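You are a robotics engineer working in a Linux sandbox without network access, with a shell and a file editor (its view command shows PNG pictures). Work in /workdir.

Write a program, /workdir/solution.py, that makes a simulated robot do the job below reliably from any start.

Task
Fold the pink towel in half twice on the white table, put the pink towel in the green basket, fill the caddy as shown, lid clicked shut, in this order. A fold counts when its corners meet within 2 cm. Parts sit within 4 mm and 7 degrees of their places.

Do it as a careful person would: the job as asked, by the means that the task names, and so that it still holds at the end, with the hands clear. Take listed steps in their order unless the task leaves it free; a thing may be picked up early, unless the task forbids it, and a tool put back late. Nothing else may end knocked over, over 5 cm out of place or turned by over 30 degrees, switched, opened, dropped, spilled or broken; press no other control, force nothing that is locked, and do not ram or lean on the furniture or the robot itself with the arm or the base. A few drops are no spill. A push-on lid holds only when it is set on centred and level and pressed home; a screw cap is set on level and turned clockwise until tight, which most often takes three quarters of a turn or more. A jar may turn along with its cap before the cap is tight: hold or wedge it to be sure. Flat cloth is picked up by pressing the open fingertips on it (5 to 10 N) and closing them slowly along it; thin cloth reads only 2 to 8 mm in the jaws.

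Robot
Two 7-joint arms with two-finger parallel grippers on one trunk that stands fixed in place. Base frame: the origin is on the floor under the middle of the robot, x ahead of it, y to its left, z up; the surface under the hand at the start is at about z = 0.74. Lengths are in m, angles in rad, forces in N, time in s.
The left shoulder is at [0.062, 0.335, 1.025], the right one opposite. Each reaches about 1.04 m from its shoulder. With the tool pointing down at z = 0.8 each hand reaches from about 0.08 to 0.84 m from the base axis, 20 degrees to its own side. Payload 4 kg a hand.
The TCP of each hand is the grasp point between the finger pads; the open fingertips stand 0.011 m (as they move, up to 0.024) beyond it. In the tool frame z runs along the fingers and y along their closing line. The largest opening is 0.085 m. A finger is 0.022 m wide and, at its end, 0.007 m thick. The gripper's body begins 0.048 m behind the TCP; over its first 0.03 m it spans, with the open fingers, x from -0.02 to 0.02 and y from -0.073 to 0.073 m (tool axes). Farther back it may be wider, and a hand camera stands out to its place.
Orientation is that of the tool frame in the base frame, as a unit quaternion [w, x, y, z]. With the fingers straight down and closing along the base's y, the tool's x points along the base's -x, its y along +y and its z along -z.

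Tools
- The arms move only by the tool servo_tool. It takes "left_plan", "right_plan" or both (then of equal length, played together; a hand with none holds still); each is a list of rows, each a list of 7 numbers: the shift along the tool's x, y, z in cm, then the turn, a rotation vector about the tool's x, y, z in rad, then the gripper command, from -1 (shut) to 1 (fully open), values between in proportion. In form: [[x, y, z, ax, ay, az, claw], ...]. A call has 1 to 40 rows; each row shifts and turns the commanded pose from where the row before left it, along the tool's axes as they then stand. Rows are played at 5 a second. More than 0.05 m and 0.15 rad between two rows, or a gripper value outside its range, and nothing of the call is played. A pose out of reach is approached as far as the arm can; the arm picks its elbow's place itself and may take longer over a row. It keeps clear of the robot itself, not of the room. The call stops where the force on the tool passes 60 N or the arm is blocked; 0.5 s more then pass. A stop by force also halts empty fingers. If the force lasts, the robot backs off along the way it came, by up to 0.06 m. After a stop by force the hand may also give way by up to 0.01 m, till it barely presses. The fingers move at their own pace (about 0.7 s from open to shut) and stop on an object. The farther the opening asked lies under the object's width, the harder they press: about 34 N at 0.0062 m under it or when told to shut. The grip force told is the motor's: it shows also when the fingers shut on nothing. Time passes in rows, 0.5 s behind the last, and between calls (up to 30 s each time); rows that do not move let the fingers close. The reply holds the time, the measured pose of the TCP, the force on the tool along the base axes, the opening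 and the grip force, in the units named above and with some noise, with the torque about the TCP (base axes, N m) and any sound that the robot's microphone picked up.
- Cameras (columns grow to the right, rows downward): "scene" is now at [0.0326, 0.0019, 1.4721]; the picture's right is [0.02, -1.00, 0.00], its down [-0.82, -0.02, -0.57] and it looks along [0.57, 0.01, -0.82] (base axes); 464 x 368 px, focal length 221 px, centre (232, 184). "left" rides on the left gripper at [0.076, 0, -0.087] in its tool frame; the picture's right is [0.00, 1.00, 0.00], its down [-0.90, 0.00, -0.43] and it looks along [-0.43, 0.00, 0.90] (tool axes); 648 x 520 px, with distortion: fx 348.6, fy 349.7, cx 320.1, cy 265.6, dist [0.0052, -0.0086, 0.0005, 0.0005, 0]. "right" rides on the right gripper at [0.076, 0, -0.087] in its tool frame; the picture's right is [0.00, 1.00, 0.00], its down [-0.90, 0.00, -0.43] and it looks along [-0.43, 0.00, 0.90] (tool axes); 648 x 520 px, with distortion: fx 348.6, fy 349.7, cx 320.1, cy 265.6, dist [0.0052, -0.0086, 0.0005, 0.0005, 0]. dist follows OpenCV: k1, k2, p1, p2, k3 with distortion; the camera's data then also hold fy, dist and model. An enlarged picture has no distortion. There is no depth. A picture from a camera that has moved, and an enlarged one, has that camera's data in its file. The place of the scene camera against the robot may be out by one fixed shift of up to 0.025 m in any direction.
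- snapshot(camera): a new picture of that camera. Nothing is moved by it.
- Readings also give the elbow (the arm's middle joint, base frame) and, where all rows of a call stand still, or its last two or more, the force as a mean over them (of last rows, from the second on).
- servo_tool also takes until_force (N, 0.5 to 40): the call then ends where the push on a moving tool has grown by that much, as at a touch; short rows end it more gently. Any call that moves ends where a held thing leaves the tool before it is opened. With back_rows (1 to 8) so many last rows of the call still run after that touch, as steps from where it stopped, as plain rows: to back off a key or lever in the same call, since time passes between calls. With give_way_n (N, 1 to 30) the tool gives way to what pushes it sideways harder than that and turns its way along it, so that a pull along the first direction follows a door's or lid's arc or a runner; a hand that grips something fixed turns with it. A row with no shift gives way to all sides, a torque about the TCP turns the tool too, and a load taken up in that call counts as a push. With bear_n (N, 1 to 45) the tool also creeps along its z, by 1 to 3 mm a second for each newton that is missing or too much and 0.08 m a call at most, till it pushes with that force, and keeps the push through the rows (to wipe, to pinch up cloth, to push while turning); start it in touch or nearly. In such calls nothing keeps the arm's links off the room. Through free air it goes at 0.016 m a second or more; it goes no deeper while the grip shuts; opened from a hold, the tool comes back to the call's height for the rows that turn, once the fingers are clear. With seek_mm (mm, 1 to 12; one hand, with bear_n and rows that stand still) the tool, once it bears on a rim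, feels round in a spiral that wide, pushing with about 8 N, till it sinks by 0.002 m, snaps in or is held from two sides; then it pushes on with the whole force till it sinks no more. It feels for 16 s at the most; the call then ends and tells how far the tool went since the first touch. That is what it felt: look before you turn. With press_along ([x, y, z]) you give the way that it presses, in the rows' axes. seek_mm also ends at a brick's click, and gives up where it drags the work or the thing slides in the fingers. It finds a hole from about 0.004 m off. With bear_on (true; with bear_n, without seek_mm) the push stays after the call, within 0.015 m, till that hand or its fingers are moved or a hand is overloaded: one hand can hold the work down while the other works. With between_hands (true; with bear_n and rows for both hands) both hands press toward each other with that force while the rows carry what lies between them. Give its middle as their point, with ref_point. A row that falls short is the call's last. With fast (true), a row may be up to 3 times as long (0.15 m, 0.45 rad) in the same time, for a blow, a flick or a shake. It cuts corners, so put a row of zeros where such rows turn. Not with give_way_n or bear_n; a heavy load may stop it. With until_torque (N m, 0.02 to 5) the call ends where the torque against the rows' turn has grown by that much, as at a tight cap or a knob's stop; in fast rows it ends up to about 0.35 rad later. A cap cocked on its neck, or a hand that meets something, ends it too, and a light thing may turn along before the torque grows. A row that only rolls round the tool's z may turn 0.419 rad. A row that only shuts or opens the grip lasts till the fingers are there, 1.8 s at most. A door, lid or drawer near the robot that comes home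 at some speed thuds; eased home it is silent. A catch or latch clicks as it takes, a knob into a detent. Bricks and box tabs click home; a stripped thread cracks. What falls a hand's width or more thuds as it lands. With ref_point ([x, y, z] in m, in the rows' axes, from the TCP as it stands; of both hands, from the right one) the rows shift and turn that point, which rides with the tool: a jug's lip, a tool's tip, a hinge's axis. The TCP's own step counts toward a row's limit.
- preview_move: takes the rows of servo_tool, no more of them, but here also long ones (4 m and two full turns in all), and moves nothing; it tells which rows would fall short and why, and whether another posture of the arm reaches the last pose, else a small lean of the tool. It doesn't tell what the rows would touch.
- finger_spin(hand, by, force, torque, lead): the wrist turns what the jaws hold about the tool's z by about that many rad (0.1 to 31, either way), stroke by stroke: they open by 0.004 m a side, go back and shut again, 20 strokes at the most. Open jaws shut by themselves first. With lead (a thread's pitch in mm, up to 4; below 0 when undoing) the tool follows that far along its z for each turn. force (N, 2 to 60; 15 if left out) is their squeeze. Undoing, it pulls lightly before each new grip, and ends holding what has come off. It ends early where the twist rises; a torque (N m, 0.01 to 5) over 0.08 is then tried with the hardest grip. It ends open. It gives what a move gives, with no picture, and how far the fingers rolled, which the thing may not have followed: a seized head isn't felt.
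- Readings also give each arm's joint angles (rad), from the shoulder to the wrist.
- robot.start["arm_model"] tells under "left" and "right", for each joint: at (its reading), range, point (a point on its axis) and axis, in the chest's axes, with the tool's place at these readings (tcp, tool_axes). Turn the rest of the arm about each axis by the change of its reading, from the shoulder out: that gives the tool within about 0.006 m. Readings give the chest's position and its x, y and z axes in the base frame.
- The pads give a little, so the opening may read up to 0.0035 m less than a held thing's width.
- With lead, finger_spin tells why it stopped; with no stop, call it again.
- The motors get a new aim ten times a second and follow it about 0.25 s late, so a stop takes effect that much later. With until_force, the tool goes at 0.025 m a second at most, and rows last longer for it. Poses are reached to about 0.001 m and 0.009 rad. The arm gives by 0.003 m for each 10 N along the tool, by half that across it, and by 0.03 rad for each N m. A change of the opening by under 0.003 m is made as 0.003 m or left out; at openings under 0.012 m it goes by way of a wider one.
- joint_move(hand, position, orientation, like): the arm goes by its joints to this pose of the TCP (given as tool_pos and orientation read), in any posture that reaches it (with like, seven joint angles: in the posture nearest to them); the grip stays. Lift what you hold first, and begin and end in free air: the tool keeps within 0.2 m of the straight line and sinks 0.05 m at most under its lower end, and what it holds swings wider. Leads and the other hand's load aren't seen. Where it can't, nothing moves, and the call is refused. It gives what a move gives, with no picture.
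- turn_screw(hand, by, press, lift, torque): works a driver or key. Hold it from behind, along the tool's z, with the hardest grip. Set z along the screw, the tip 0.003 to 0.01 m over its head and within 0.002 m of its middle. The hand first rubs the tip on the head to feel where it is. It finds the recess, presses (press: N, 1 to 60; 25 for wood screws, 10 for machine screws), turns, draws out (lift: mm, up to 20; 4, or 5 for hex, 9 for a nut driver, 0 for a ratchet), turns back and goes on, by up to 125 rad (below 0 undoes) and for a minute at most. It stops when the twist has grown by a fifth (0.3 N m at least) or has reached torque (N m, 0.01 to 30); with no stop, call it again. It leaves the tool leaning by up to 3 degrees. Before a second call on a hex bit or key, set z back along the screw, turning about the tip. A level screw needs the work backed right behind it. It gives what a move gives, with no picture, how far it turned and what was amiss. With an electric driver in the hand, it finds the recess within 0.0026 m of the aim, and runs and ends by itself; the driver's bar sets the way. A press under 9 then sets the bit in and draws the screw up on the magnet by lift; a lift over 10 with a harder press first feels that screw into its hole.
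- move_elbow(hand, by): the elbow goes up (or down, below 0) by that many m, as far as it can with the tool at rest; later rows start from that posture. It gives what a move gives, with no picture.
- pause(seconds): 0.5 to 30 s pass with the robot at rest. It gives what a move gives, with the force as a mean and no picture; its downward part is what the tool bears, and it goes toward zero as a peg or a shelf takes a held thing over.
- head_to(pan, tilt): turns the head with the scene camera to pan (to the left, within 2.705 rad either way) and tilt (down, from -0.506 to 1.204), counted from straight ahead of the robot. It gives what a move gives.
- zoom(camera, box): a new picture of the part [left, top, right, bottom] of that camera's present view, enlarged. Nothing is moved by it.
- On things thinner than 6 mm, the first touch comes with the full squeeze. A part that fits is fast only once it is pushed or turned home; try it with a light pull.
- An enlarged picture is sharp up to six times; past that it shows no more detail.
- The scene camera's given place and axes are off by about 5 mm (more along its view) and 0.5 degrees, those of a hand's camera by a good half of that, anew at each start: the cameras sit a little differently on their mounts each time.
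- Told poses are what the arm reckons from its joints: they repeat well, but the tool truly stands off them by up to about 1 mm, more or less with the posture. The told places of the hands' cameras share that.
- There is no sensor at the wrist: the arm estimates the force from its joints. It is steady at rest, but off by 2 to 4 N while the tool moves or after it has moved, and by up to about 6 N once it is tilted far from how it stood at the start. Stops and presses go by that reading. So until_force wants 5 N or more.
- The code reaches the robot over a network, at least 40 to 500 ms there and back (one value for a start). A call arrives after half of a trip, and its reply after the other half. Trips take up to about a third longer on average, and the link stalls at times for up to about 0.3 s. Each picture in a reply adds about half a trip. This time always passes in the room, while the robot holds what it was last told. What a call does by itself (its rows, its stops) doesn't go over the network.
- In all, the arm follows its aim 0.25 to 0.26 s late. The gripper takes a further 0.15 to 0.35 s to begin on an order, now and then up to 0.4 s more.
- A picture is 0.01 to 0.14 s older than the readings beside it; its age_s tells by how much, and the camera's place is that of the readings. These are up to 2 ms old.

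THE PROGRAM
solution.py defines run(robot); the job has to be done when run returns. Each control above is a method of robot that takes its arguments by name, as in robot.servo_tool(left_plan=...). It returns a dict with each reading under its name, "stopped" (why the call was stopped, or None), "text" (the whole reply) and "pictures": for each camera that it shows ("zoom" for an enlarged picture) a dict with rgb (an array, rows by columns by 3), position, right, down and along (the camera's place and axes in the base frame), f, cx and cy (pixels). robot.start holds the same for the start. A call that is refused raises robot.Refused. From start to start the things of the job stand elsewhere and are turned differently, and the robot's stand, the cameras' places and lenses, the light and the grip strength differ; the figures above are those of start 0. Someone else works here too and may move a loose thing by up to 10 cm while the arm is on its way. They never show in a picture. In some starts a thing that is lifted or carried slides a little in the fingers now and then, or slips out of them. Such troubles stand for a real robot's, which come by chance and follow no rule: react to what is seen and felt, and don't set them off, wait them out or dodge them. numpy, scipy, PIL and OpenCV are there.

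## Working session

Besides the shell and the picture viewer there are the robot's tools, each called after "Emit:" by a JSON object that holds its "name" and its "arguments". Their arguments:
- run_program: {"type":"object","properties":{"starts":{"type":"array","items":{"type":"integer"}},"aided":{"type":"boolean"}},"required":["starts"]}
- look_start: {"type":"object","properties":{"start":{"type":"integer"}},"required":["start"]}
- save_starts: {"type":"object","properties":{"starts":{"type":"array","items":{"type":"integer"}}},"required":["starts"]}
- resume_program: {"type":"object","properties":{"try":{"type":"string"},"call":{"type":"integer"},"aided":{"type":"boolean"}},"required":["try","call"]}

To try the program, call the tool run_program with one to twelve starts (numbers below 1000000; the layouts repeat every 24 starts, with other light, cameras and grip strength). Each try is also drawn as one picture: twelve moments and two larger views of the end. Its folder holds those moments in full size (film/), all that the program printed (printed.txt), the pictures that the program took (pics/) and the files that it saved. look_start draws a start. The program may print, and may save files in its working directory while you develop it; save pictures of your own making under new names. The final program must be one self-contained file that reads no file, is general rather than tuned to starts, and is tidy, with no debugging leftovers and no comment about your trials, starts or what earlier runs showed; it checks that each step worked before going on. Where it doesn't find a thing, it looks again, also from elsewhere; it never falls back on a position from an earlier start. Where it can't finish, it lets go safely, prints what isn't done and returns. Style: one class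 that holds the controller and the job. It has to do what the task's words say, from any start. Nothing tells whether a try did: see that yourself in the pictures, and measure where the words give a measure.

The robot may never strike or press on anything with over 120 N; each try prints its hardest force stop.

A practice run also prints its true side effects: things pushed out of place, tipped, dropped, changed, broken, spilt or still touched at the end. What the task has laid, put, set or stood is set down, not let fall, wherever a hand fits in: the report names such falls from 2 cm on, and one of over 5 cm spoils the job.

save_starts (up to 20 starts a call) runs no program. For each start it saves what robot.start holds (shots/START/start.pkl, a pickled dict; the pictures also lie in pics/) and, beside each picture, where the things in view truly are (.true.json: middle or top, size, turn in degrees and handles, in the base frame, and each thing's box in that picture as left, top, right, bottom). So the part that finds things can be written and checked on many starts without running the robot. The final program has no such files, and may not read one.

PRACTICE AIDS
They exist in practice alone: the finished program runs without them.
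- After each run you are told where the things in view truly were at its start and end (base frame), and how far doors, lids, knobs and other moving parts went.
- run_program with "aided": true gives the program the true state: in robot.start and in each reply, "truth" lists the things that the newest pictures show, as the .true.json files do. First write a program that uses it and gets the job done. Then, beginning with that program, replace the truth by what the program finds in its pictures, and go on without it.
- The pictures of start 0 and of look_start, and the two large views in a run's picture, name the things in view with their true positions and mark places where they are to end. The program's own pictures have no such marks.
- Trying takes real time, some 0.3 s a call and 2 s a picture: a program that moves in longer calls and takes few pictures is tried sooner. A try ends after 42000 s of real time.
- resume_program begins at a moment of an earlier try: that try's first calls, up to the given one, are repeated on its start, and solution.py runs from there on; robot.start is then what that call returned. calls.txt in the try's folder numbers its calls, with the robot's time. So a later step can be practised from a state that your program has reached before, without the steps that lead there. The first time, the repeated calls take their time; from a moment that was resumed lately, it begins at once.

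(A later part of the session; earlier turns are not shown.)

```bash
cd /workdir; cat src/e_towel.py
```

```text
    # ------------------------------------------------------------------ the towel

    def in_lane(self, ahead, aside=0.0):
        return np.array([self.lane.front + ahead, self.lane.middle[1] + aside])

    def see_towel(self, z=CLOTH_Z):
        """The towel's outline and corners in a new picture of the scene camera; it looks further afield if need be."""
        for half in (0.26, 0.5):
            self.view = self.overview(self.lane.middle, half)
            outline, corners = towel_in(self.view, self.lane.middle, half + 0.06, z)
            if outline is not None and area(outline) > 0.008 and np.abs(outline.mean(0) - self.lane.middle).max() < half:
                return outline, corners
        raise RuntimeError("the towel is not to be seen")

    def cloth_pose(self, hand, tips, inward, lean=0.15):
        """A waypoint of a hand that holds a corner, from which the cloth runs towards the heading inward."""
        return self.reaching(hand, tips, inward + self.facing[hand], lean * way(inward))

    def edge_poses(self, middle, z, span, inward=0.0, splay=math.pi / 4):
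        """Waypoints of both hands with an edge between them, from which the cloth runs towards the heading inward."""
        return {hand: self.cloth_pose(hand, at(middle + SIDE[hand] * span / 2 * across(way(inward)), z),
                                      inward - SIDE[hand] * max(splay, 0.4 * self.facing[hand])) for hand in HANDS}

    def holds(self, hand):
        return self.opening[hand] == 0 and self.gap(hand) > HELD_GAP

    def carry(self, waypoints, step=0.035):
        """Leads the hands that hold the towel through waypoints, each given by hand, and checks their hold."""
        stop = self.follow({hand: [waypoint[hand] for waypoint in waypoints] for hand in waypoints[0]}, step)
        if not all(self.holds(hand) for hand in waypoints[0]):
            raise RuntimeError("the towel slipped")
        if stop:
            raise RuntimeError(f"the towel could not be carried: {stop}")

    def let_go(self, *hands, width=0.05):
        """Opens the hands slowly, one after the other, and lifts them off the cloth."""
        for hand in hands:
            place = self.pose(hand)[0]
            self.follow({hand: [(place + 2e-4 * (1 + row) * UP, None, max(opening, self.gap(hand)))
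                                for row, opening in enumerate(np.arange(0.012, width + 0.001, 0.005))]}, rest=1)
        self.follow({hand: [(self.pose(hand)[0] + 0.06 * UP, None, None)] for hand in hands}, step=0.025)

    def astride(self, hand, corner, grab, height):
        """A waypoint with the open fingers on both sides of a corner, turned against it no more than the arm needs."""
        spot = corner.tip + grab.bite * corner.inward
        for angle in (0.0, 0.2, -0.2, 0.4, -0.4, 0.6, -0.6, 0.0):
            inward = way(heading(corner.inward) + angle)
            place, axes, _ = self.reaching(hand, at(spot, TABLE_Z), heading(inward) + self.facing[hand],
                                           grab.leans[hand] * inward, grab.width, inward)
            tilt = axes[:2, 2] @ inward
            if self.posture(hand, place, axes)[1] <= 0 and abs(tilt) < 0.6:
                break
        tips = at(spot + 0.03 * max(tilt, 0) * inward, grab.depth + 0.011 * abs(tilt))
        if height:
            return self.reaching(hand, tips + height * UP, *yaw_and_lean(axes), grab.width)
        return tips - fingertip(grab.width) * axes[:, 2], axes, grab.width

    def seen_anew(self, hand, corner, z):
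        """The corner as the hand's own camera shows it."""
        def unlike(other):
            return np.linalg.norm(other.tip - corner.tip) + 0.05 * np.linalg.norm(other.inward - corner.inward)

        found = towel_in(self.picture(hand), corner.tip, 0.17, z)[1]
        if not found or min(map(unlike, found)) > 0.13:
            raise RuntimeError("the towel's corner is gone")
        return min(found, key=unlike)

    def gather(self, hands, grab):
        """Shuts the fingers slowly along the table; two hands draw together by what they gather of their edge."""
        starts, width = {hand: self.pose(hand) for hand in hands}, grab.width
        openings = [*np.arange(width - 0.005, 0.011, -0.005), 0.0, 0.0, 0.0]
        paths = {hand: [] for hand in hands}
        for hand, (place, axes) in starts.items():
            closer = grab.bite / 2 * unit((starts[OTHER[hand]][0] - place) * [1, 1, 0]) if len(hands) == 2 else np.zeros(3)
            for lagging, opening in zip([width, width] + openings, openings):
                back = (fingertip(lagging) - fingertip(width)) * axes[:, 2] + 1e-4 * len(paths[hand]) * axes[:, 0]
                paths[hand].append((place - back + grab.ease * UP + closer * (1 - opening / width), None, opening))
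        for first in range(0, len(openings), 6):
            self.follow({hand: path[first:first + 6] for hand, path in paths.items()}, rest=2 * (first + 6 >= len(openings)))

    def come_over(self, corners, grab):
        """Brings the hands over their corners from their own sides, so that the arms keep clear of each other."""
        for hand, corner in corners.items():
            place, axes, _ = self.astride(hand, corner, grab, 0.09)
            apart = 0.06 * unit(corner.tip - corners[OTHER[hand]].tip) if len(corners) == 2 else np.zeros(2)
            if hand == "right" and self.holds("left"):
                apart[1] -= np.clip(corner.tip[1] - self.lane.right - 0.1, 0, 0.15)
            self.swing(hand, place + at(apart, 0), axes)
            if apart[1] < -0.07:
                self.move(hand, place + at(apart, 0.03), axes)

    def take_corners(self, corners, grab, look=True):
        """Takes a corner of the towel in each of the given hands, with as many layers as the grab is meant for."""
        self.come_over(corners, grab)
        grab = SimpleNamespace(**vars(grab))
        for attempt in range(3):
            for glance in range(3):
                self.follow({hand: [self.astride(hand, corner, grab, 0.09)] for hand, corner in corners.items()})
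                before = corners
                corners = {hand: self.seen_anew(hand, corner, grab.level) if look else corner
                           for hand, corner in before.items()}
                errors = [corners[hand].tip - before[hand].tip for hand in corners]
                if look and attempt == glance == 0:
                    self.scene_errors += [self.scene_shift + error for error in errors if np.linalg.norm(error) < 0.04]
                    self.scene_shift = np.median(self.scene_errors or [self.scene_shift], axis=0)
                if np.linalg.norm(errors, axis=1).max() < 0.03:
                    break
            self.follow({hand: [self.astride(hand, corner, grab, 0.035)] for hand, corner in corners.items()})
            self.follow({hand: [self.astride(hand, corner, grab, 0)] for hand, corner in corners.items()},
                        step=0.005, until_force=grab.force)
            if all(self.tips(hand)[2] < grab.ceiling for hand in corners):
                self.gather(list(corners), grab)
            gaps = [self.gap(hand) for hand in corners]
            least, most = grab.gaps if attempt < 2 else (HELD_GAP, 0.03)
            if least < min(gaps) and max(gaps) < most:
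                self.bite.update({hand: grab.bite for hand in corners})
                return
            self.let_go(*corners, width=grab.width)
            if most < max(gaps) < 0.03:
                grab.ease += 0.003
            else:
                grab.ease, grab.bite, grab.width = grab.ease / 3, grab.bite + 0.004, min(grab.width + 0.008, 0.084)
        raise RuntimeError("the towel's corner could not be gripped")

    def lift_towel(self, hint=None):
        """Hangs the towel from the left hand, by its flattest corner at the front right or near a hinted place."""
        def doubt(corner):
            distance = corner.tip.sum() if hint is None else np.linalg.norm(corner.tip - hint)
            return corner.flaw / 0.0007 + abs(corner.angle - 1.54) / 0.2 + distance / 0.06

        tried = []
        for attempt in range(5):
            self.park(*HANDS)
            outline, corners = self.see_towel()
            corners = [corner for corner in corners if all(math.dist(corner.tip, tip) > 0.03 for tip in tried)]
            try:
                if attempt >= 2 or not corners:
                    corner = SimpleNamespace(tip=outline.mean(0) + [0, GRABS["top"].bite], inward=way(-math.pi / 2))
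                    return self.lift_by(corner, GRABS["top"], outline.mean(0), look=False)
                corner = min(corners, key=doubt)
                tried.append(corner.tip)
                return self.lift_by(corner, GRABS["first"], outline.mean(0))
            except RuntimeError as setback:
                print("Trying again:", setback)
                self.hands_free()
        raise RuntimeError("the towel could not be lifted")

    def lift_by(self, corner, grab, middle, look=True):
        grab = SimpleNamespace(**vars(grab))
        self.facing["left"] = math.pi * (abs(self.roll("left", at(corner.tip, 0.8), tool_axes(heading(corner.inward)))) > 2.55)
        while grab.bite < 0.05 and (corner.tip + grab.bite * corner.inward)[1] < self.lane.right + 0.02:
            grab.bite += 0.005
        self.take_corners({"left": corner}, grab, look)
        self.hang_aside(middle)

    def hang_aside(self, middle):
        """Lifts the towel over its middle, and then out of the right hand's way."""
        tips, inward = self.tips("left"), yaw_and_lean(self.pose("left")[1])[0] - self.facing["left"]
        self.carry([{"left": self.cloth_pose("left", place, angle, 0.0)} for place, angle in (
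            (at(tips[:2] + 0.3 * (middle - tips[:2]), max(tips[2], 0.87)), inward), (at(middle, 1.08), inward),
            (at(self.in_lane(0.08, 0.05), 1.19), -math.pi / 2), (at(self.in_lane(0.08, 0.22), 1.19), -math.pi / 2))],
            0.045)

    def trail(self, length):
        """Drags the towel, which hangs down that far, to the left over the table; gives its outline and its corners."""
        self.park("right")
        self.carry([{"left": self.cloth_pose("left", at(self.in_lane(0.12, aside * length - 0.11), TABLE_Z + up * length),
                                             -math.pi / 2, 0.0)}
                    for aside, up in ((0, 1.09), (0, 1), (0.27, 0.89), (0.89, 0.47))], 0.04)
        return self.see_towel()

    def opposite_corner(self, other_end):
        """Lays out the corner opposite the one by which the towel hangs; till one is held well, takes its other end."""
        for _ in range(7):
            other_end = other_end or self.bite["left"] > CLEAN_BITE
            outline, corners = self.trail(HANGING_LENGTH)
            corners = sorted((corner for corner in corners if corner.angle < 2.0 and corner.tip[1] < self.lane.middle[1] + 0.1),
                             key=lambda corner: corner.tip[1])
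            lengths = [math.dist(at(corner.tip, CLOTH_Z), self.tips("left")) + self.bite["left"] for corner in corners]
            if lengths and lengths[0] > max([0.36] + [length + 0.03 for length in lengths[1:]]) and not other_end:
                return corners[0]
            end, other_end = outline[np.argmin(outline[:, 1])], False
            if end[1] > self.lane.middle[1] + 0.04:
                length = math.dist(at(end, CLOTH_Z), self.tips("left")) + 0.03
                self.hang_aside(self.in_lane(0.12, 0.1))
                outline = self.trail(length)[0]
                end = outline[np.argmin(outline[:, 1])]
            self.carry([{"left": self.cloth_pose("left", at(self.tips("left")[:2] + [0, 0.03], 0.795), -math.pi / 2, 0.0)}])
            self.let_go("left")
            self.lift_towel(end)
        raise RuntimeError("the towel's opposite corner does not lie free")

    def hang_anew(self):
        """After a setback, hangs the towel from the left hand again; a folded one by its top layer's corner."""
        if self.holds("right") or self.tips("right")[2] < TRAVEL_Z:
            self.follow({"right": [(None, None, max(0.04, self.gap("right")))]}, rest=2)
            self.shift("right", [-0.01, -0.05, 0.06], step=0.025)
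        self.park("right")
        corner, self.stack = self.stack, None
        if self.holds("left"):
            self.hang_aside(self.in_lane(0.12))
        elif corner is not None:
            self.lift_by(corner, GRABS["top"], corner.tip + 0.1 * corner.inward, look=False)
        else:
            self.lift_towel()

    def spread_out(self, opposite):
        """From the towel hanging by one corner, by way of a triangle, to the towel lying open."""
        self.facing["right"] = 0.0
        self.take_corners({"right": opposite}, GRABS["single"])
        span = np.linalg.norm(TOWEL) - sum(self.bite.values()) - 0.004
        stations = [(0.11, 0.88, 0.82), (0.08, 0.99, 0.9), (-0.01, 0.975, 1), (0.01, 0.94, 1)]
        for _ in range(2):
            self.carry([self.edge_poses(self.in_lane(ahead, span / 2 - 0.15) + self.nearer(), z, share * span,
                                        splay=math.pi / 2)
                        for ahead, z, share in stations + [(0.24, 0.8, 1), (0.26, 0.79, 1)]])
            hand, corner = self.upper_corner()
            if corner is not None:
                self.let_go(hand)
                self.facing[hand] = 0.0
                self.take_corners({hand: corner}, GRABS["single"])
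                return self.hang_and_lay()
            edge = max(-0.1, 0.24 - self.lane.front - self.nearer()[0])
            stations = [(0.16, 0.99, 0.95), (edge, 0.99, 1), (edge, 0.925, 1), (0.0, 0.92, 1)]
        raise RuntimeError("the towel did not open into a triangle")

    def nearer(self):
        """By how much the triangle is laid off the lane, so that the right hand reaches its free corners."""
        arm = self.in_lane(0.13, 0.075) - self.shoulder["right"][:2]
        return -max(np.linalg.norm(arm) - 0.79, 0) * unit(arm)

    def upper_corner(self):
        """The hand at the end of the long edge of the triangle's upper flap, and that flap's free corner, if it shows."""
        found = [(0.005, None, None)]
        for corner, hand in itertools.product(self.see_towel()[1], HANDS):
            edge = self.tips(hand)[:2] - corner.tip
            lengths = [np.linalg.norm(self.tips(end)[:2] - corner.tip) + self.bite[end] for end in (hand, OTHER[hand])]
            if np.abs(lengths - TOWEL + 0.015).sum() < 0.07:
                found.append((crease(self.view, corner.tip + 0.35 * edge, corner.tip + 0.65 * edge), hand, corner))
        return max(found, key=lambda candidate: candidate[0])[1:]

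    def span(self):
        """How far apart the hands are when a short edge is straight between them."""
        return TOWEL[1] - 0.72 * sum(self.bite.values()) - 0.011

    def hang_and_lay(self):
        """Lifts the towel by the short edge between the hands and lays it down till it lies flat and free.

        Drawn away from the robot it shows its other edge; drawn back, the edge between the hands lies flat too.
        """
        def through(*stations):
            return [self.edge_poses(self.in_lane(ahead), z, self.span()) for ahead, z in stations]

        left, right = (self.tips(hand)[:2] for hand in HANDS)
        middle, inward = (left + right) / 2, heading(left - right) - math.pi / 2
        start = min(np.linalg.norm(left - right), self.span())
        self.carry([self.edge_poses(middle + 0.02 * way(inward), 0.83, start, inward),
                    self.edge_poses((middle + self.in_lane(0.15)) / 2, 0.96, start, inward / 2)]
                   + through((0.12, 1.11), (-0.03, 1.11), (-0.02, 1.07), (0.285, 0.835)))
        left, right = self.near_corners()
        if left is None or (left.tip[0] + right.tip[0]) / 2 > self.in_lane(0.095)[0]:
            raise RuntimeError("the towel does not come to lie flat")
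        self.carry(through((0.2, 0.97), (0.22, 1.1), (0.35, 1.1)))
        self.call("pause", seconds=1.0)
        self.carry(through((0.345, 1.07), (0.22, 0.985), (0.05, 0.83), (0.0, 0.768)), 0.03)
        self.let_go("right", "left")

    def near_corners(self):
        """The left and the right corner of the open towel's near edge, if that lies flat."""
        corners = self.see_towel()[1]
        left, right = (min((corner for corner in corners if abs(corner.angle - math.pi / 2) < 0.35
                            and corner.inward @ way(-SIDE[hand] * math.pi / 4) > 0.8),
                           key=lambda corner: corner.tip[0], default=None) for hand in HANDS)
        if left is None or right is None or abs(math.dist(left.tip, right.tip) - TOWEL[1]) > 0.025:
            return None, None
        return left, right

    def rectangle(self, middle, shape):
        """The corners of the towel, which has to lie as a rectangle of that shape; counter-clockwise from the near left.

        It takes two pictures with the hand turned differently, so that the way its camera sits cancels out.
        """
        if shape is not OPEN:
            self.stack = SimpleNamespace(tip=middle + shape.size / 2 * [1, -1], inward=way(0.75 * math.pi))
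        self.park("right")
        found, turns = [], []
        for yaw in (0.4, -math.pi / 2):
            picture = self.look("left", at(middle + [0.2 * shape.size[0], 0], shape.level), 0.16 + 0.7 * max(shape.size), yaw)
            fit, even = rectangle_in(picture, middle, shape)
            if not even:
                raise RuntimeError("the towel does not lie as an even rectangle")
            middle = fit[:2]
            found.append(fit)
            turns.append(np.exp(1j * yaw_and_lean(self.pose("left")[1])[0]))
        places = np.array(found)[:, :2] @ [1, 1j]
        middle = (places[0] * turns[1] - places[1] * turns[0]) / (turns[1] - turns[0])
        return placed(standing([middle.real, middle.imag], 0, np.mean(found, 0)[2]),
                      np.array([[-1, 1, 0], [-1, -1, 0], [1, -1, 0], [1, 1, 0]]) * at(shape.size / 2, 0))[:, :2]

    def fold(self, plan, corners):
        """Pinches the towel across its middle, lifts it so that both halves hang, and lays these down on each other.

        They are drawn towards the robot as they come down. The fingers point along the table while the ends land, as
        far as the arms allow, so that the lower layers don't fall behind round a bend. Each hand leans towards its
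        shoulder, so that its wrist bends in the plane of its arm.
        """
        grab = SimpleNamespace(**vars(plan.grab))
        end = self.crease_place(plan)
        grab.leans = {hand: np.clip(0.05 + SIDE[hand] * heading(end + [plan.hanging, SIDE[hand] * plan.aside]
                                                                - self.shoulder[hand][:2]), -plan.splay, 0)
                      for hand in HANDS}
        path = [self.crease_poses(plan, grab, at(end + [back * plan.hanging, 0], 0.755 + up * plan.hanging),
                                  0.0, lean) for (back, up), lean in zip(LAYING, plan.leans)]
        ahead = heading(corners[2:].mean(0) - corners[:2].mean(0))
        middle = corners.mean(0) + plan.lead * way(ahead)
        self.facing = {hand: 0.0 for hand in HANDS}
        outward = {hand: SIDE[hand] * across(way(ahead)) for hand in HANDS}
        self.take_corners({hand: SimpleNamespace(tip=middle + plan.aside * outward[hand], inward=outward[hand])
                           for hand in HANDS}, grab, look=False)
        self.stack = None
        self.carry([self.crease_poses(plan, grab, at(middle, z), ahead, 0.0) for z in (0.8, 0.78 + plan.hanging)]
                   + path[:1], 0.02)
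        self.call("pause", seconds=1.0)
        self.carry(path[1:], 0.02)
        starts = {hand: self.pose(hand) for hand in HANDS}
        self.follow({hand: [(place + (0.006 + 1e-4 * row) * UP, None, self.gap(hand) + 0.022) for row in range(3)]
                     + [(place - 0.05 * axes[:, 2], None, None)] for hand, (place, axes) in starts.items()}, step=0.01)

    def crease_place(self, plan):
        """Where a fold's crease comes to lie: far enough from the shoulders, as long as the towel stays in the lane."""
        return self.in_lane(np.clip(0.52 - self.lane.front, plan.end, LANE_DEPTH - LAYING[0][0] * plan.hanging))

    def crease_poses(self, plan, grab, middle, ahead, lean):
        """Waypoints of the hands that hold a crease; their fingers point ahead by lean, or as far as the arms allow."""
        yaws = {hand: ahead + SIDE[hand] * math.pi / 2 for hand in HANDS}
        tips = {hand: middle + at(plan.aside * way(yaws[hand]), 0) for hand in HANDS}
        poses = {hand: self.reaching(hand, tips[hand], yaw, grab.leans[hand] * way(yaw), along=way(yaw))
                 for hand, yaw in yaws.items()}
        for lean in np.arange(0.05, lean + 0.01, 0.05):
            axes = {hand: tool_axes(yaws[hand], lean * way(ahead)) @ turn([0, grab.leans[hand], 0]) for hand in HANDS}
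            leant = {hand: (tips[hand] - fingertip(0) * axes[hand][:, 2], axes[hand], 0.0) for hand in HANDS}
            if min(np.linalg.norm(self.wrist(hand, *leant[hand][:2])) for hand in HANDS) < EASY_SPAN:
                break
            if max(self.posture(hand, *leant[hand][:2])[1] for hand in HANDS) <= 0:
                poses = leant
        return poses

    def turn_round(self, middle):
        """Turns the halved towel on the table by a quarter turn, under the open fingertips."""
        self.park("right")
        start = self.reaching("left", at(middle, 0.8), 0.0, opening=FULL_OPENING)
        self.swing("left", *start)
        self.move("left", *start)
        self.move("left", *self.reaching("left", at(middle, 0.747), 0.0, opening=FULL_OPENING), step=0.005, until_force=7)
        self.follow({"left": [self.reaching("left", self.tips("left"), -yaw, opening=FULL_OPENING)
                              for yaw in np.linspace(0, math.pi / 2, 17)[1:]]}, rest=1)
        self.shift("left", 0.05 * UP, step=0.015)

    def corner_view(self, corner):
        """A picture from straight above a corner of the folded towel."""
        place, axes, _ = self.reaching("left", at(corner.tip + [0, 0.075], 0.86), -math.pi / 2, opening=FULL_OPENING)
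        self.swing("left", place, axes, FULL_OPENING)
        self.move("left", place, axes)
        return self.picture("left")

    def open_corner(self, corner):
        """Finds the folded towel's open corner near a place."""
        for _ in range(2):
            picture, before = self.corner_view(corner), corner.tip
            for reach in (0.045, 0.015):
                ahead, over = way(heading(corner.inward) + math.pi / 4), way(heading(corner.inward) + 3 * math.pi / 4)
                left = border(picture, corner.tip + 0.01 * ahead, corner.tip + 0.1 * ahead, reach, 0.753)
                near = border(picture, corner.tip - 0.13 * over, corner.tip - 0.01 * over, reach, 0.753)
                if left is None or near is None:
                    raise RuntimeError("the folded towel's edges are not to be seen")
                ways = unit(left[1] - left[0]), unit(near[0] - near[1])
                along = np.linalg.solve(np.column_stack([ways[0], -ways[1]]), near[0] - left[0])[0]
                corner = SimpleNamespace(tip=left[0] + along * ways[0], inward=unit(ways[0] + ways[1]))
            if math.dist(corner.tip, before) < 0.02:
                break
        return corner

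    def glance(self, hand, corner, side):
        """An enlarged picture of the open corner, taken aslant from the heading side and clear of the parts."""
        target, lean = at(corner.tip + 0.008 * corner.inward, STACK_Z), -0.35 * way(side)
        parts = np.vstack([placed(pose, skin(THINGS[key])) for key, pose in self.loose.items()])
        for distance in np.arange(0.2, 0.35, 0.02):
            camera = target + distance * at(math.cos(0.7) * way(side), math.sin(0.7))
            tips = camera - tool_axes(side, lean) @ (CAMERA_PLACE - fingertip(FULL_OPENING) * UP)
            waypoint = self.reaching(hand, tips, side, lean, FULL_OPENING)
            if room(*waypoint, parts) > 0.015:
                break
        if math.dist(self.tips(hand), tips) > 0.2:
            self.swing(hand, *waypoint)
        self.move(hand, *waypoint)
        return self.enlarged(hand, self.picture(hand), target, 0.055)

    def check_corners(self, near, stage):
        """Checks that the four corners meet near a place, by how their tips show from several sides.

        Across the line of sight they show their distances; along it the heights of the layers add to these.
        """
        self.stack = near
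        corner = self.stack = self.open_corner(near)
        hand, spreads = "left" if corner.tip[1] > 0.09 else "right", []
        self.park(OTHER[hand])
        for side in heading(-corner.inward) + np.array(GLANCES):
            tips = layer_tips(self.glance(hand, corner, side), corner)
            if len(tips):
                spreads += [np.ptp(tips @ across(way(side))) - 0.001, np.ptp(tips @ way(side)) - 0.016]
        self.park("right")
        corner.spread = max((spread for spread in spreads if spread > LEAST_SPREAD), default=math.inf)
        print(f"The towel's corners lie {1000 * corner.spread:.0f} mm apart." if corner.spread < math.inf
              else "Not all of the towel's corners are to be seen.")
        if corner.spread > next(limits[stage] for share, limits in DEMANDS.items() if self.time_used() < share):
            raise RuntimeError("its corners do not meet")
        return corner

    def time_used(self):
        return (time.monotonic() - self.began) / TOWEL_TIME

    def fold_and_stow(self):
        """Folds the towel twice and lays it into the basket; after any setback it is hung up and spread out again."""
        self.lift_towel()
        self.move_caddy()
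        for attempt in range(30):
            try:
                same_grip = attempt > 0 and self.holds("left")
                if attempt:
                    self.hang_anew()
                self.spread_out(self.opposite_corner(other_end=same_grip))
                return self.fold_twice()
            except (RuntimeError, self.robot.Refused) as setback:
                print("Setback with the towel:", setback)
            if self.time_used() > 1:
                break
        raise RuntimeError("the towel could not be folded in time")

    def fold_twice(self):
        """Folds the open towel twice and lays it into the basket; gives how far apart its corners lie there."""
        self.fold(FIRST_FOLD, self.rectangle(self.in_lane(0.16), OPEN))
        middle = self.crease_place(FIRST_FOLD) + [0.072, 0]
        self.turn_round(middle)
        self.fold(SECOND_FOLD, self.rectangle(middle, HALVED))
        corners = self.rectangle(self.crease_place(SECOND_FOLD) + [0.05, 0], QUARTERED)
        corner = self.check_corners(corner_at(corners, 2), stage=0)
        self.find_basket(self.basket[0])
        corner = self.check_corners(self.put_in_basket(corner), stage=1)
        self.check_stowed()
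        return corner.spread

    def check_stowed(self):
        """Checks that all of the towel lies within the basket's rim."""
        picture = self.find_basket(self.basket[0])
        middle, size, yaw = self.basket
        outline = towel_in(picture, middle, 0.3, STACK_Z)[0]
        if outline is None or np.any(np.abs((outline - middle) @ turn([0, 0, yaw])[:2, :2]) > size / 2):
            raise RuntimeError("the towel does not lie inside the basket")

    def put_in_basket(self, corner):
        """Carries the folded towel by its four corners and lays it into the basket; gives where these then lie."""
        middle, _, yaw = self.basket
        self.facing["left"], self.stack = math.pi, None
        self.take_corners({"left": corner}, GRABS["stack"], look=False)
        tips, inward = self.tips("left"), yaw + 0.75 * math.pi
        end = placed(standing(middle, 0, yaw), [0.062, -0.07, 0])[:2] + self.bite["left"] * way(inward)
        self.carry([{"left": self.reaching("left", at(place, z), angle + math.pi)} for place, z, angle in (
            (tips[:2], 0.8, heading(corner.inward)), (tips[:2] + 0.04 * corner.inward, 0.95, inward),
            (end + 0.11 * way(inward), 0.95, inward), (end + 0.11 * way(inward), 0.9, inward),
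            (end + 0.02 * way(inward), 0.8, inward), (end, tips[2] + 0.006, inward))], 0.025)
        self.let_go("left", width=GRABS["stack"].width)
        return SimpleNamespace(tip=end - self.bite["left"] * way(inward), inward=way(inward))
```

```bash
cd /workdir; cat src/a_head.py src/b1_view.py src/b3_see.py
```

```text
"""Folds the pink towel twice, puts it into the green basket and fills the wash caddy."""
import itertools
import math
import re
import time
from types import SimpleNamespace

import cv2
import numpy as np
from scipy import ndimage, optimize
from scipy.spatial.transform import Rotation

HANDS = ("left", "right")
OTHER = {"left": "right", "right": "left"}
SIDE = {"left": 1.0, "right": -1.0}
UP = np.array([0.0, 0.0, 1.0])

# The robot.
FULL_OPENING = 0.085
WRIST_TO_TCP = 0.3095
UPPER_ARM = 0.4208
FOREARM = 0.3143
WRIST_SPAN = (0.25, 0.715)
EASY_SPAN = 0.3
WRIST_BEND = 1.98
WRIST_ROLL = 2.85
CAMERA_PLACE = np.array([0.076, 0.0, -0.087])
TRAVEL_Z = 0.99


def unit(v):
    v = np.asarray(v, float)
    return v / max(np.linalg.norm(v), 1e-12)


def wrap(angle, period=2 * math.pi):
    return (angle + period / 2) % period - period / 2


def heading(v):
    return math.atan2(v[1], v[0])


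def way(angle):
    return np.array([math.cos(angle), math.sin(angle)])


def across(v):
    return np.array([-v[1], v[0]])


def at(xy, z):
    return np.array([xy[0], xy[1], z], float)


def turn(vector):
    return Rotation.from_rotvec(vector).as_matrix()


def turn_vector(matrix):
    return Rotation.from_matrix(matrix).as_rotvec()


def tool_axes(yaw, lean=(0.0, 0.0)):
    """A downward tool whose camera stands out towards yaw; lean swings the fingers that way (rad)."""
    return turn([lean[1], -lean[0], 0]) @ turn([0, 0, yaw]) @ np.diag([1.0, -1.0, -1.0])


def yaw_and_lean(axes):
    lean = unit(axes[:2, 2]) * math.acos(np.clip(-axes[2, 2], -1, 1))
    return heading((turn([-lean[1], lean[0], 0]) @ axes)[:, 0]), lean


def claw(opening):
    return float(np.clip(2 * opening / FULL_OPENING - 1, -1, 1))


def camera_axes(picture):
    return np.array([picture["right"], picture["down"], picture["along"]], float)


def project(picture, points):
    """Pixels of points of the base frame; what lies behind the camera falls far outside the picture."""
    local = (np.asarray(points, float) - picture["position"]) @ camera_axes(picture).T
    k1, k2, p1, p2, k3 = picture.get("dist", [0.0] * 5)
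    x, y = (np.clip(local[..., i] / np.maximum(local[..., 2], 1e-4), -2, 2) for i in (0, 1))
    r2 = x * x + y * y
    radial = 1 + r2 * (k1 + r2 * (k2 + r2 * k3))
    x, y = (x * radial + 2 * p1 * x * y + p2 * (r2 + 2 * x * x), y * radial + p1 * (r2 + 2 * y * y) + 2 * p2 * x * y)
    pixels = np.stack([x * picture["f"] + picture["cx"], y * picture.get("fy", picture["f"]) + picture["cy"]], -1)
    pixels[(local[..., 2] < 0.01) | (r2 > 3)] = -1e4
    return pixels


def sample(image, pixels, outside=0):
    """The image's values at pixels (rows by columns by 2)."""
    pixels = np.asarray(pixels, np.float32)
    return cv2.remap(image, pixels[..., 0], pixels[..., 1], cv2.INTER_LINEAR, borderValue=(outside,) * 3)


def remounted(picture, mount):
    """The picture with its camera shifted and turned, in the camera's own axes."""
    axes = camera_axes(picture)
    right, down, along = turn(mount[3:]) @ axes
    return {**picture, "position": picture["position"] + mount[:3] @ axes, "right": right, "down": down, "along": along}


def prepared(picture):
    """The picture, smoothed and with the light's colour taken out, and with nothing hidden yet."""
    raw = cv2.GaussianBlur(picture["rgb"].astype(np.float32), (0, 0), 0.8)
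    some = raw[::4, ::4].reshape(-1, 3)
    grey = some[(some.max(1) > 70) & (some.max(1) < 250) & (some.min(1) > 0.68 * some.max(1))]
    cast = np.median(grey / grey.mean(1, keepdims=True), 0) if len(grey) > 100 else np.ones(3)
    burnt = np.clip((raw - 235) / 18, 0, 1)
    balanced = np.minimum(raw / cast + burnt * np.maximum(raw - raw / cast, 0), 255).astype(np.float32)
    return {**picture, "position": np.array(picture["position"], float), "smooth": raw, "tints": {},
            "hsv": cv2.cvtColor(balanced / 255, cv2.COLOR_RGB2HSV), "open": np.ones(raw.shape[:2], np.float32)}


def tint(picture, colour):
    """How surely each pixel has a colour, from 0 to 1."""
    if colour not in picture["tints"]:
        first, last, palest, deepest = COLOURS[colour]
        hue, saturation, value = np.moveaxis(picture["hsv"], 2, 0)
        off = np.abs(wrap(hue - (first + last) / 2, 360)) - (last - first) / 2
        palest = palest * (1 - 0.55 * np.clip((value - 0.94) / 0.05, 0, 1))
        margin = np.minimum.reduce([-off / 5, (saturation - palest) / 0.08, (deepest - saturation) / 0.08,
                                    (saturation * value - 0.035) / 0.03])
        picture["tints"][colour] = np.clip(0.5 + margin, 0, 1).astype(np.float32)
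    return picture["tints"][colour]


def placed(pose, points):
    return pose[0] + np.asarray(points, float) @ pose[1].T


def composed(pose, other):
    return placed(pose, other[0]), pose[1] @ other[1]


def inverse(pose):
    return -pose[0] @ pose[1], pose[1].T


def standing(xy, z, yaw):
    return at(xy, z), turn([0, 0, yaw])


def shadow(picture, bodies, margin=0):
    """The pixels that convex bodies (points of the base frame) cover."""
    mask = np.zeros(picture["open"].shape, np.uint8)
    for body in bodies:
        pixels = project(picture, body)
        pixels = pixels[pixels[:, 0] > -5000]
        if len(pixels) > 2:
            hull = cv2.convexHull(np.round(pixels * 8).astype(np.int32))
            cv2.fillConvexPoly(mask, hull, 1, shift=3)
            if margin:
                cv2.polylines(mask, [hull], True, 1, 2 * margin, shift=3)
    return mask > 0


def hidden(picture, bodies, margin=4):
    return {**picture, "open": picture["open"] * ~shadow(picture, bodies, margin)}


def fingertip(opening):
    """How far the fingertips stand beyond the TCP."""
    return 0.011 + 0.92 * (math.sqrt(0.05714 ** 2 - (opening / 2 - 0.0049) ** 2) - 0.04304)


def block(xs, ys, zs):
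    return np.array([(x, y, z) for x in xs for y in ys for z in zs], float)


def fingers(opening):
    """The gripper as convex bodies in the tool frame."""
    inner, tip = opening / 2, fingertip(opening)
    bodies = [block((-0.02, 0.02), (-0.04, 0.04), (-0.11, -0.069))]
    for side in (1, -1):
        bodies.append(block((-0.0115, 0.0115), (side * inner, side * (inner + 0.0145)), (tip - 0.04, tip)))
        bodies.append(np.vstack([block((-0.014, 0.014), (side * inner, side * (inner + 0.03)), [tip - 0.045]),
                                 block((-0.02, 0.02), (side * 0.006, side * 0.075), [-0.085]),
                                 block((-0.014, 0.014), [side * (inner + 0.038)], [tip - 0.07])]))
    return bodies


def lattice(middle, half, cell):
    """The points of a level grid; its first index runs along x."""
    steps = [np.arange(-h, h + cell / 2, cell) for h in np.broadcast_to(half, 2)]
    return np.stack(np.meshgrid(middle[0] + steps[0], middle[1] + steps[1], indexing="ij"), -1)


def laid_out(picture, image, grid, z):
    """An image's values where the grid's points lie at a height."""
    return sample(image, project(picture, np.dstack([grid, np.full(grid.shape[:2], z)])))


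def best_votes(grid, yaws, ballots, count):
    """The best places and yaws; ballots(yaw) gives maps over the grid, each with the offset at which it is read."""
    cell = grid[1, 0, 0] - grid[0, 0, 0]
    rows, columns = grid.shape[:2]
    best, best_yaw = np.full((rows, columns), -np.inf), np.zeros((rows, columns))
    for yaw in yaws:
        total = np.zeros((rows, columns), np.float32)
        for image, offset in ballots(yaw):
            i, j = (int(round(v / cell)) for v in offset[:2])
            if abs(i) < rows and abs(j) < columns:
                total[max(-i, 0):rows - max(i, 0), max(-j, 0):columns - max(j, 0)] += \
                    image[max(i, 0):rows - max(-i, 0), max(j, 0):columns - max(-j, 0)]
        best_yaw[total > best] = yaw
        best = np.maximum(best, total)
    found = []
    for _ in range(count):
        peak = np.unravel_index(np.argmax(cv2.GaussianBlur(best, (0, 0), 0.6)), best.shape)
        found.append((grid[peak], best_yaw[peak], best[peak]))
        best = np.where(np.linalg.norm(grid - grid[peak], axis=2) < 0.025, 0, best)
    return found


def strongest_steps(picture, pixels, normals, reach, weigh):
    """For each pixel, how far along its normal the picture has an edge, and whether it has one at all."""
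    steps = np.arange(-reach - 3, reach + 3.1, 0.5)
    lines = pixels[:, None] + steps[:, None] * normals[:, None]
    values = sample(picture["smooth"], lines)
    slope = np.linalg.norm(np.gradient(values, axis=1), axis=2)
    seen = ndimage.minimum_filter1d(sample(picture["open"], lines), 9, axis=1) > 0.99
    score = weigh(lines, values, slope) * seen * (slope >= ndimage.maximum_filter1d(slope, 3, axis=1))
    peak = 6 + np.argmax((score * np.exp(-0.7 * (steps / reach) ** 2))[:, 6:-6], axis=1)
    index = np.arange(len(pixels))
    before, here, after = (slope[index, peak + k] for k in (-1, 0, 1))
    fraction = np.clip((after - before) / np.maximum(2 * (2 * here - before - after), 1e-6), -0.5, 0.5)
    return steps[peak] + 0.5 * fraction, score[index, peak] > 1, seen[:, len(steps) // 2]


def part_matches(part, picture, pose, reach):
    """Points on the part's outline, their normals in the picture, and where the picture has that edge."""
    points, normals = [], []
    for piece in part.pieces:
        pixels = project(picture, placed(pose, piece))
        ring = cv2.convexHull(pixels.astype(np.float32), returnPoints=False)[:, 0]
        sides = np.roll(pixels[ring], -1, 0) - pixels[ring]
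        lengths = np.linalg.norm(sides, axis=1)
        ends = np.cumsum(lengths)
        along = np.linspace(0, ends[-1], int(np.clip(ends[-1] / 4, 12, 160)), endpoint=False)
        side = np.minimum(np.searchsorted(ends, along, side="right"), len(ring) - 1)
        share = ((ends[side] - along) / np.maximum(lengths[side], 1e-6))[:, None]
        points.append(share * piece[ring[side]] + (1 - share) * piece[np.roll(ring, -1)[side]])
        normals.append(sides[side, ::-1] * [1, -1] / np.maximum(lengths[side, None], 1e-6))
    points, normals = np.vstack(points), np.vstack(normals)
    pixels = project(picture, placed(pose, points))

    def weigh(lines, values, slope):
        own = sample(tint(picture, part.colour), lines)
        return slope * np.clip(np.roll(own, 4, 1) - np.roll(own, -5, 1) - 0.25, 0, 1)

    off, found, seen = strongest_steps(picture, pixels, normals, reach, weigh)
    free = placed(pose, points)[:, 2] > (TABLE_Z + 0.046) * bool(part.nestle)
    return points, normals, pixels + off[:, None] * normals, found & free, seen & free


def caddy_matches(picture, pose, reach):
    """Points on the edges of the caddy's top, their normals in the picture, and where the picture has that edge."""
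    points, ways, hole = CADDY_EDGES
    pixels = project(picture, placed(pose, points))
    sides = project(picture, placed(pose, points + 0.001 * np.cross(UP, ways))) - pixels
    normals = sides[:, ::-1] * [-1, 1] / np.maximum(np.linalg.norm(sides, axis=1, keepdims=True), 1e-6)

    def weigh(lines, values, slope):
        light = np.log(values.mean(2) + 20)
        fall = np.roll(light, 2, 1) - np.roll(light, -2, 1)
        _, saturation, value = np.moveaxis(sample(picture["hsv"], lines), 2, 0)
        plain = ndimage.maximum_filter1d(saturation * np.minimum(value / 0.4, 1), 11, axis=1) < 0.3
        return plain * np.sqrt(np.clip(np.where(hole[:, None], fall, np.abs(fall)) / 0.03, 0, 9))

    off, found, seen = strongest_steps(picture, pixels, normals, reach, weigh)
    return points, normals, pixels + off[:, None] * normals, found, seen


def fitted(pictures, matches, pose, doubt, pivot=None, mount_doubt=(0,) * 6, reaches=(10, 6, 3, 3)):
    """Moves a body till its edges lie on those of the pictures.

    doubt is how far the body may be off in each of three shifts and three turns about the pivot (a pose), and
    mount_doubt the same for the camera on its mount. Gives the pose, the mount, the share of the edge points in
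    view that fit, and their number.
    """
    centre, frame = pivot or (pose[0], np.eye(3))
    doubt = np.array([*doubt, *mount_doubt], float)
    free = doubt > 0

    def guess(values):
        change = np.zeros(12)
        change[free] = values * doubt[free]
        swing = turn(frame @ change[3:6])
        return ((centre + frame @ change[:3] + swing @ (pose[0] - centre), swing @ pose[1]), change[6:],
                [remounted(picture, change[6:]) for picture in pictures] if free[6:].any() else pictures)

    def misses(values, edges):
        moved, _, views = guess(values)
        return np.concatenate([np.sum((project(view, placed(moved, points[found])) - pixels[found]) * normals[found], 1)
                               for view, (points, normals, pixels, found, _) in zip(views, edges)])

    values = np.zeros(free.sum())
    for reach in reaches:
        moved, _, views = guess(values)
        edges = [matches(view, moved, reach) for view in views]
        for _ in range(4):
            miss = misses(values, edges)
            slopes = np.column_stack([(misses(values + 0.01 * step, edges) - miss) / 0.01 for step in np.eye(len(values))])
            weighted = slopes.T * 0.5 / (1 + (miss / (0.25 * reach)) ** 2)
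            values = values - np.linalg.solve(weighted @ slopes + np.eye(len(values)), weighted @ miss + values)
    good = int(np.sum(np.abs(misses(values, edges)) < 1.3))
    return (*guess(values)[:2], good / max(sum(edge[4].sum() for edge in edges), 1), good)


def part_fit(part, pictures, pose, doubt, **options):
    return fitted(pictures, lambda *arguments: part_matches(part, *arguments), pose, doubt, **options)


def likeness(part, pictures, pose):
    """How much more of the part's colour lies within its outline than just outside of it, from 0 to about 1."""
    inside, outside, area, rim = 0.0, 0.0, 0.0, 0.0
    for picture in pictures:
        bodies = [placed(pose, piece) for piece in part.pieces]
        body = shadow(picture, bodies) * picture["open"]
        ring = (shadow(picture, bodies, 7) & ~shadow(picture, bodies, 2)) * picture["open"]
        own = tint(picture, part.colour)
        inside, outside = inside + np.sum(body * own), outside + np.sum(ring * own)
        area, rim = area + body.sum(), rim + ring.sum()
    return min(inside / max(area, 150) / part.cover, 1.1) - 2 * outside / max(rim, 1)


def find_part(part, pictures, middle, half, foot=TRAY_Z):
    """The pose of a part near a place, and how well the pictures bear it out."""
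    core = np.array(part.core)
    grid = lattice(middle, np.add(half, np.abs(core[:, :2]).max() + 0.01), 0.003)
    maps = {}
    for z in np.unique(core[:, 2].round(3)):
        seen = sum(laid_out(picture, picture["open"], grid, foot + z) for picture in pictures)
        own = sum(laid_out(picture, tint(picture, part.colour) * picture["open"], grid, foot + z) for picture in pictures)
        maps[z] = cv2.GaussianBlur((own / (seen + 0.3)).astype(np.float32), (0, 0), 0.7)

    def ballots(yaw):
        return [(maps[point[2].round(3)], point) for point in core @ turn([0, 0, yaw]).T]

    sway = 0.02 if part.turns == 1 else 0.0
    found = [(None, 0.0)]
    for xy, yaw, votes in best_votes(grid, np.arange(0, part.sweep + 0.01, math.pi / 18), ballots, 4):
        if votes > 0.15 * len(core):
            pose = part_fit(part, pictures, standing(xy, foot, yaw),
                            (0.004, 0.004, 0.002, sway, sway, 0.2 * (part.sweep > 0)), reaches=(8, 5, 3))[0]
            found.append((pose, likeness(part, pictures, pose)))
    return max(found, key=lambda candidate: candidate[1])


def find_caddy(pictures, middle, half, filled=()):
    """The pose of the caddy near a place, the share of its edge points in view that fit, and their number."""
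    grid = lattice(middle, np.add(half, 0.13), 0.0025)
    falls = np.zeros((16, *grid.shape[:2]), np.float32)
    for picture in pictures:
        light = cv2.GaussianBlur(laid_out(picture, np.log(picture["smooth"].mean(2) + 20), grid, TABLE_Z + CADDY[2]),
                                 (0, 0), 0.6)
        plain = picture["open"] * (picture["hsv"][..., 1] * np.minimum(picture["hsv"][..., 2] / 0.4, 1) < 0.3)
        plain = cv2.erode(laid_out(picture, plain.astype(np.float32), grid, TABLE_Z + CADDY[2]), np.ones((3, 3))) > 0.9
        along_x, along_y = np.gradient(-light)
        strength = plain * np.minimum(np.hypot(along_x, along_y) / 0.05, 1)
        for k in range(16):
            falls[k] += strength * np.maximum(np.cos(np.arctan2(along_y, along_x) - k * math.pi / 8), 0) ** 8
    falls = np.array([cv2.dilate(fall, np.ones((3, 3))) for fall in falls / len(pictures)])
    either = 0.5 * np.maximum(falls, np.roll(falls, 8, 0))
    contents = [(8 * np.mean([laid_out(picture, tint(picture, part.colour), grid, TABLE_Z + part.seat + z)
                              for picture in pictures], 0) / len(part.core), at(part.place, 0) + [x, y, 0])
                for part in (PARTS[key] for key in filled) for x, y, z in part.core]
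    points, ways, hole = (values[::2] for values in CADDY_EDGES)

    def ballots(yaw):
        swing = turn([0, 0, yaw])
        bins = np.round((np.arctan2(ways[:, 1], ways[:, 0]) + yaw) * 8 / math.pi).astype(int) % 16
        return ([((falls if deep else either)[k], swing @ point) for point, k, deep in zip(points, bins, hole)]
                + [(image, swing @ point) for image, point in contents])

    found = []
    for xy, yaw, _ in best_votes(grid, np.radians(np.arange(0, 360, 3)), ballots, 3):
        pose = standing(xy, TABLE_Z, yaw)
        found.append(caddy_fit(pictures, pose, filled))
    return max(found, key=lambda candidate: candidate[1] * candidate[2])


def seated(part, caddy):
    return placed(caddy, at(part.place, part.seat)), caddy[1]


def caddy_fit(pictures, pose, filled=(), reaches=(8, 5, 3, 3)):
    contents = [placed(seated(PARTS[key], pose), piece) for key in filled for piece in PARTS[key].pieces]
    pose, _, share, count = fitted([hidden(picture, contents) for picture in pictures], caddy_matches, pose,
                                   (0.005, 0.005, 0.0015, 0, 0, 0.05), reaches=reaches)
    return pose, share, count
```

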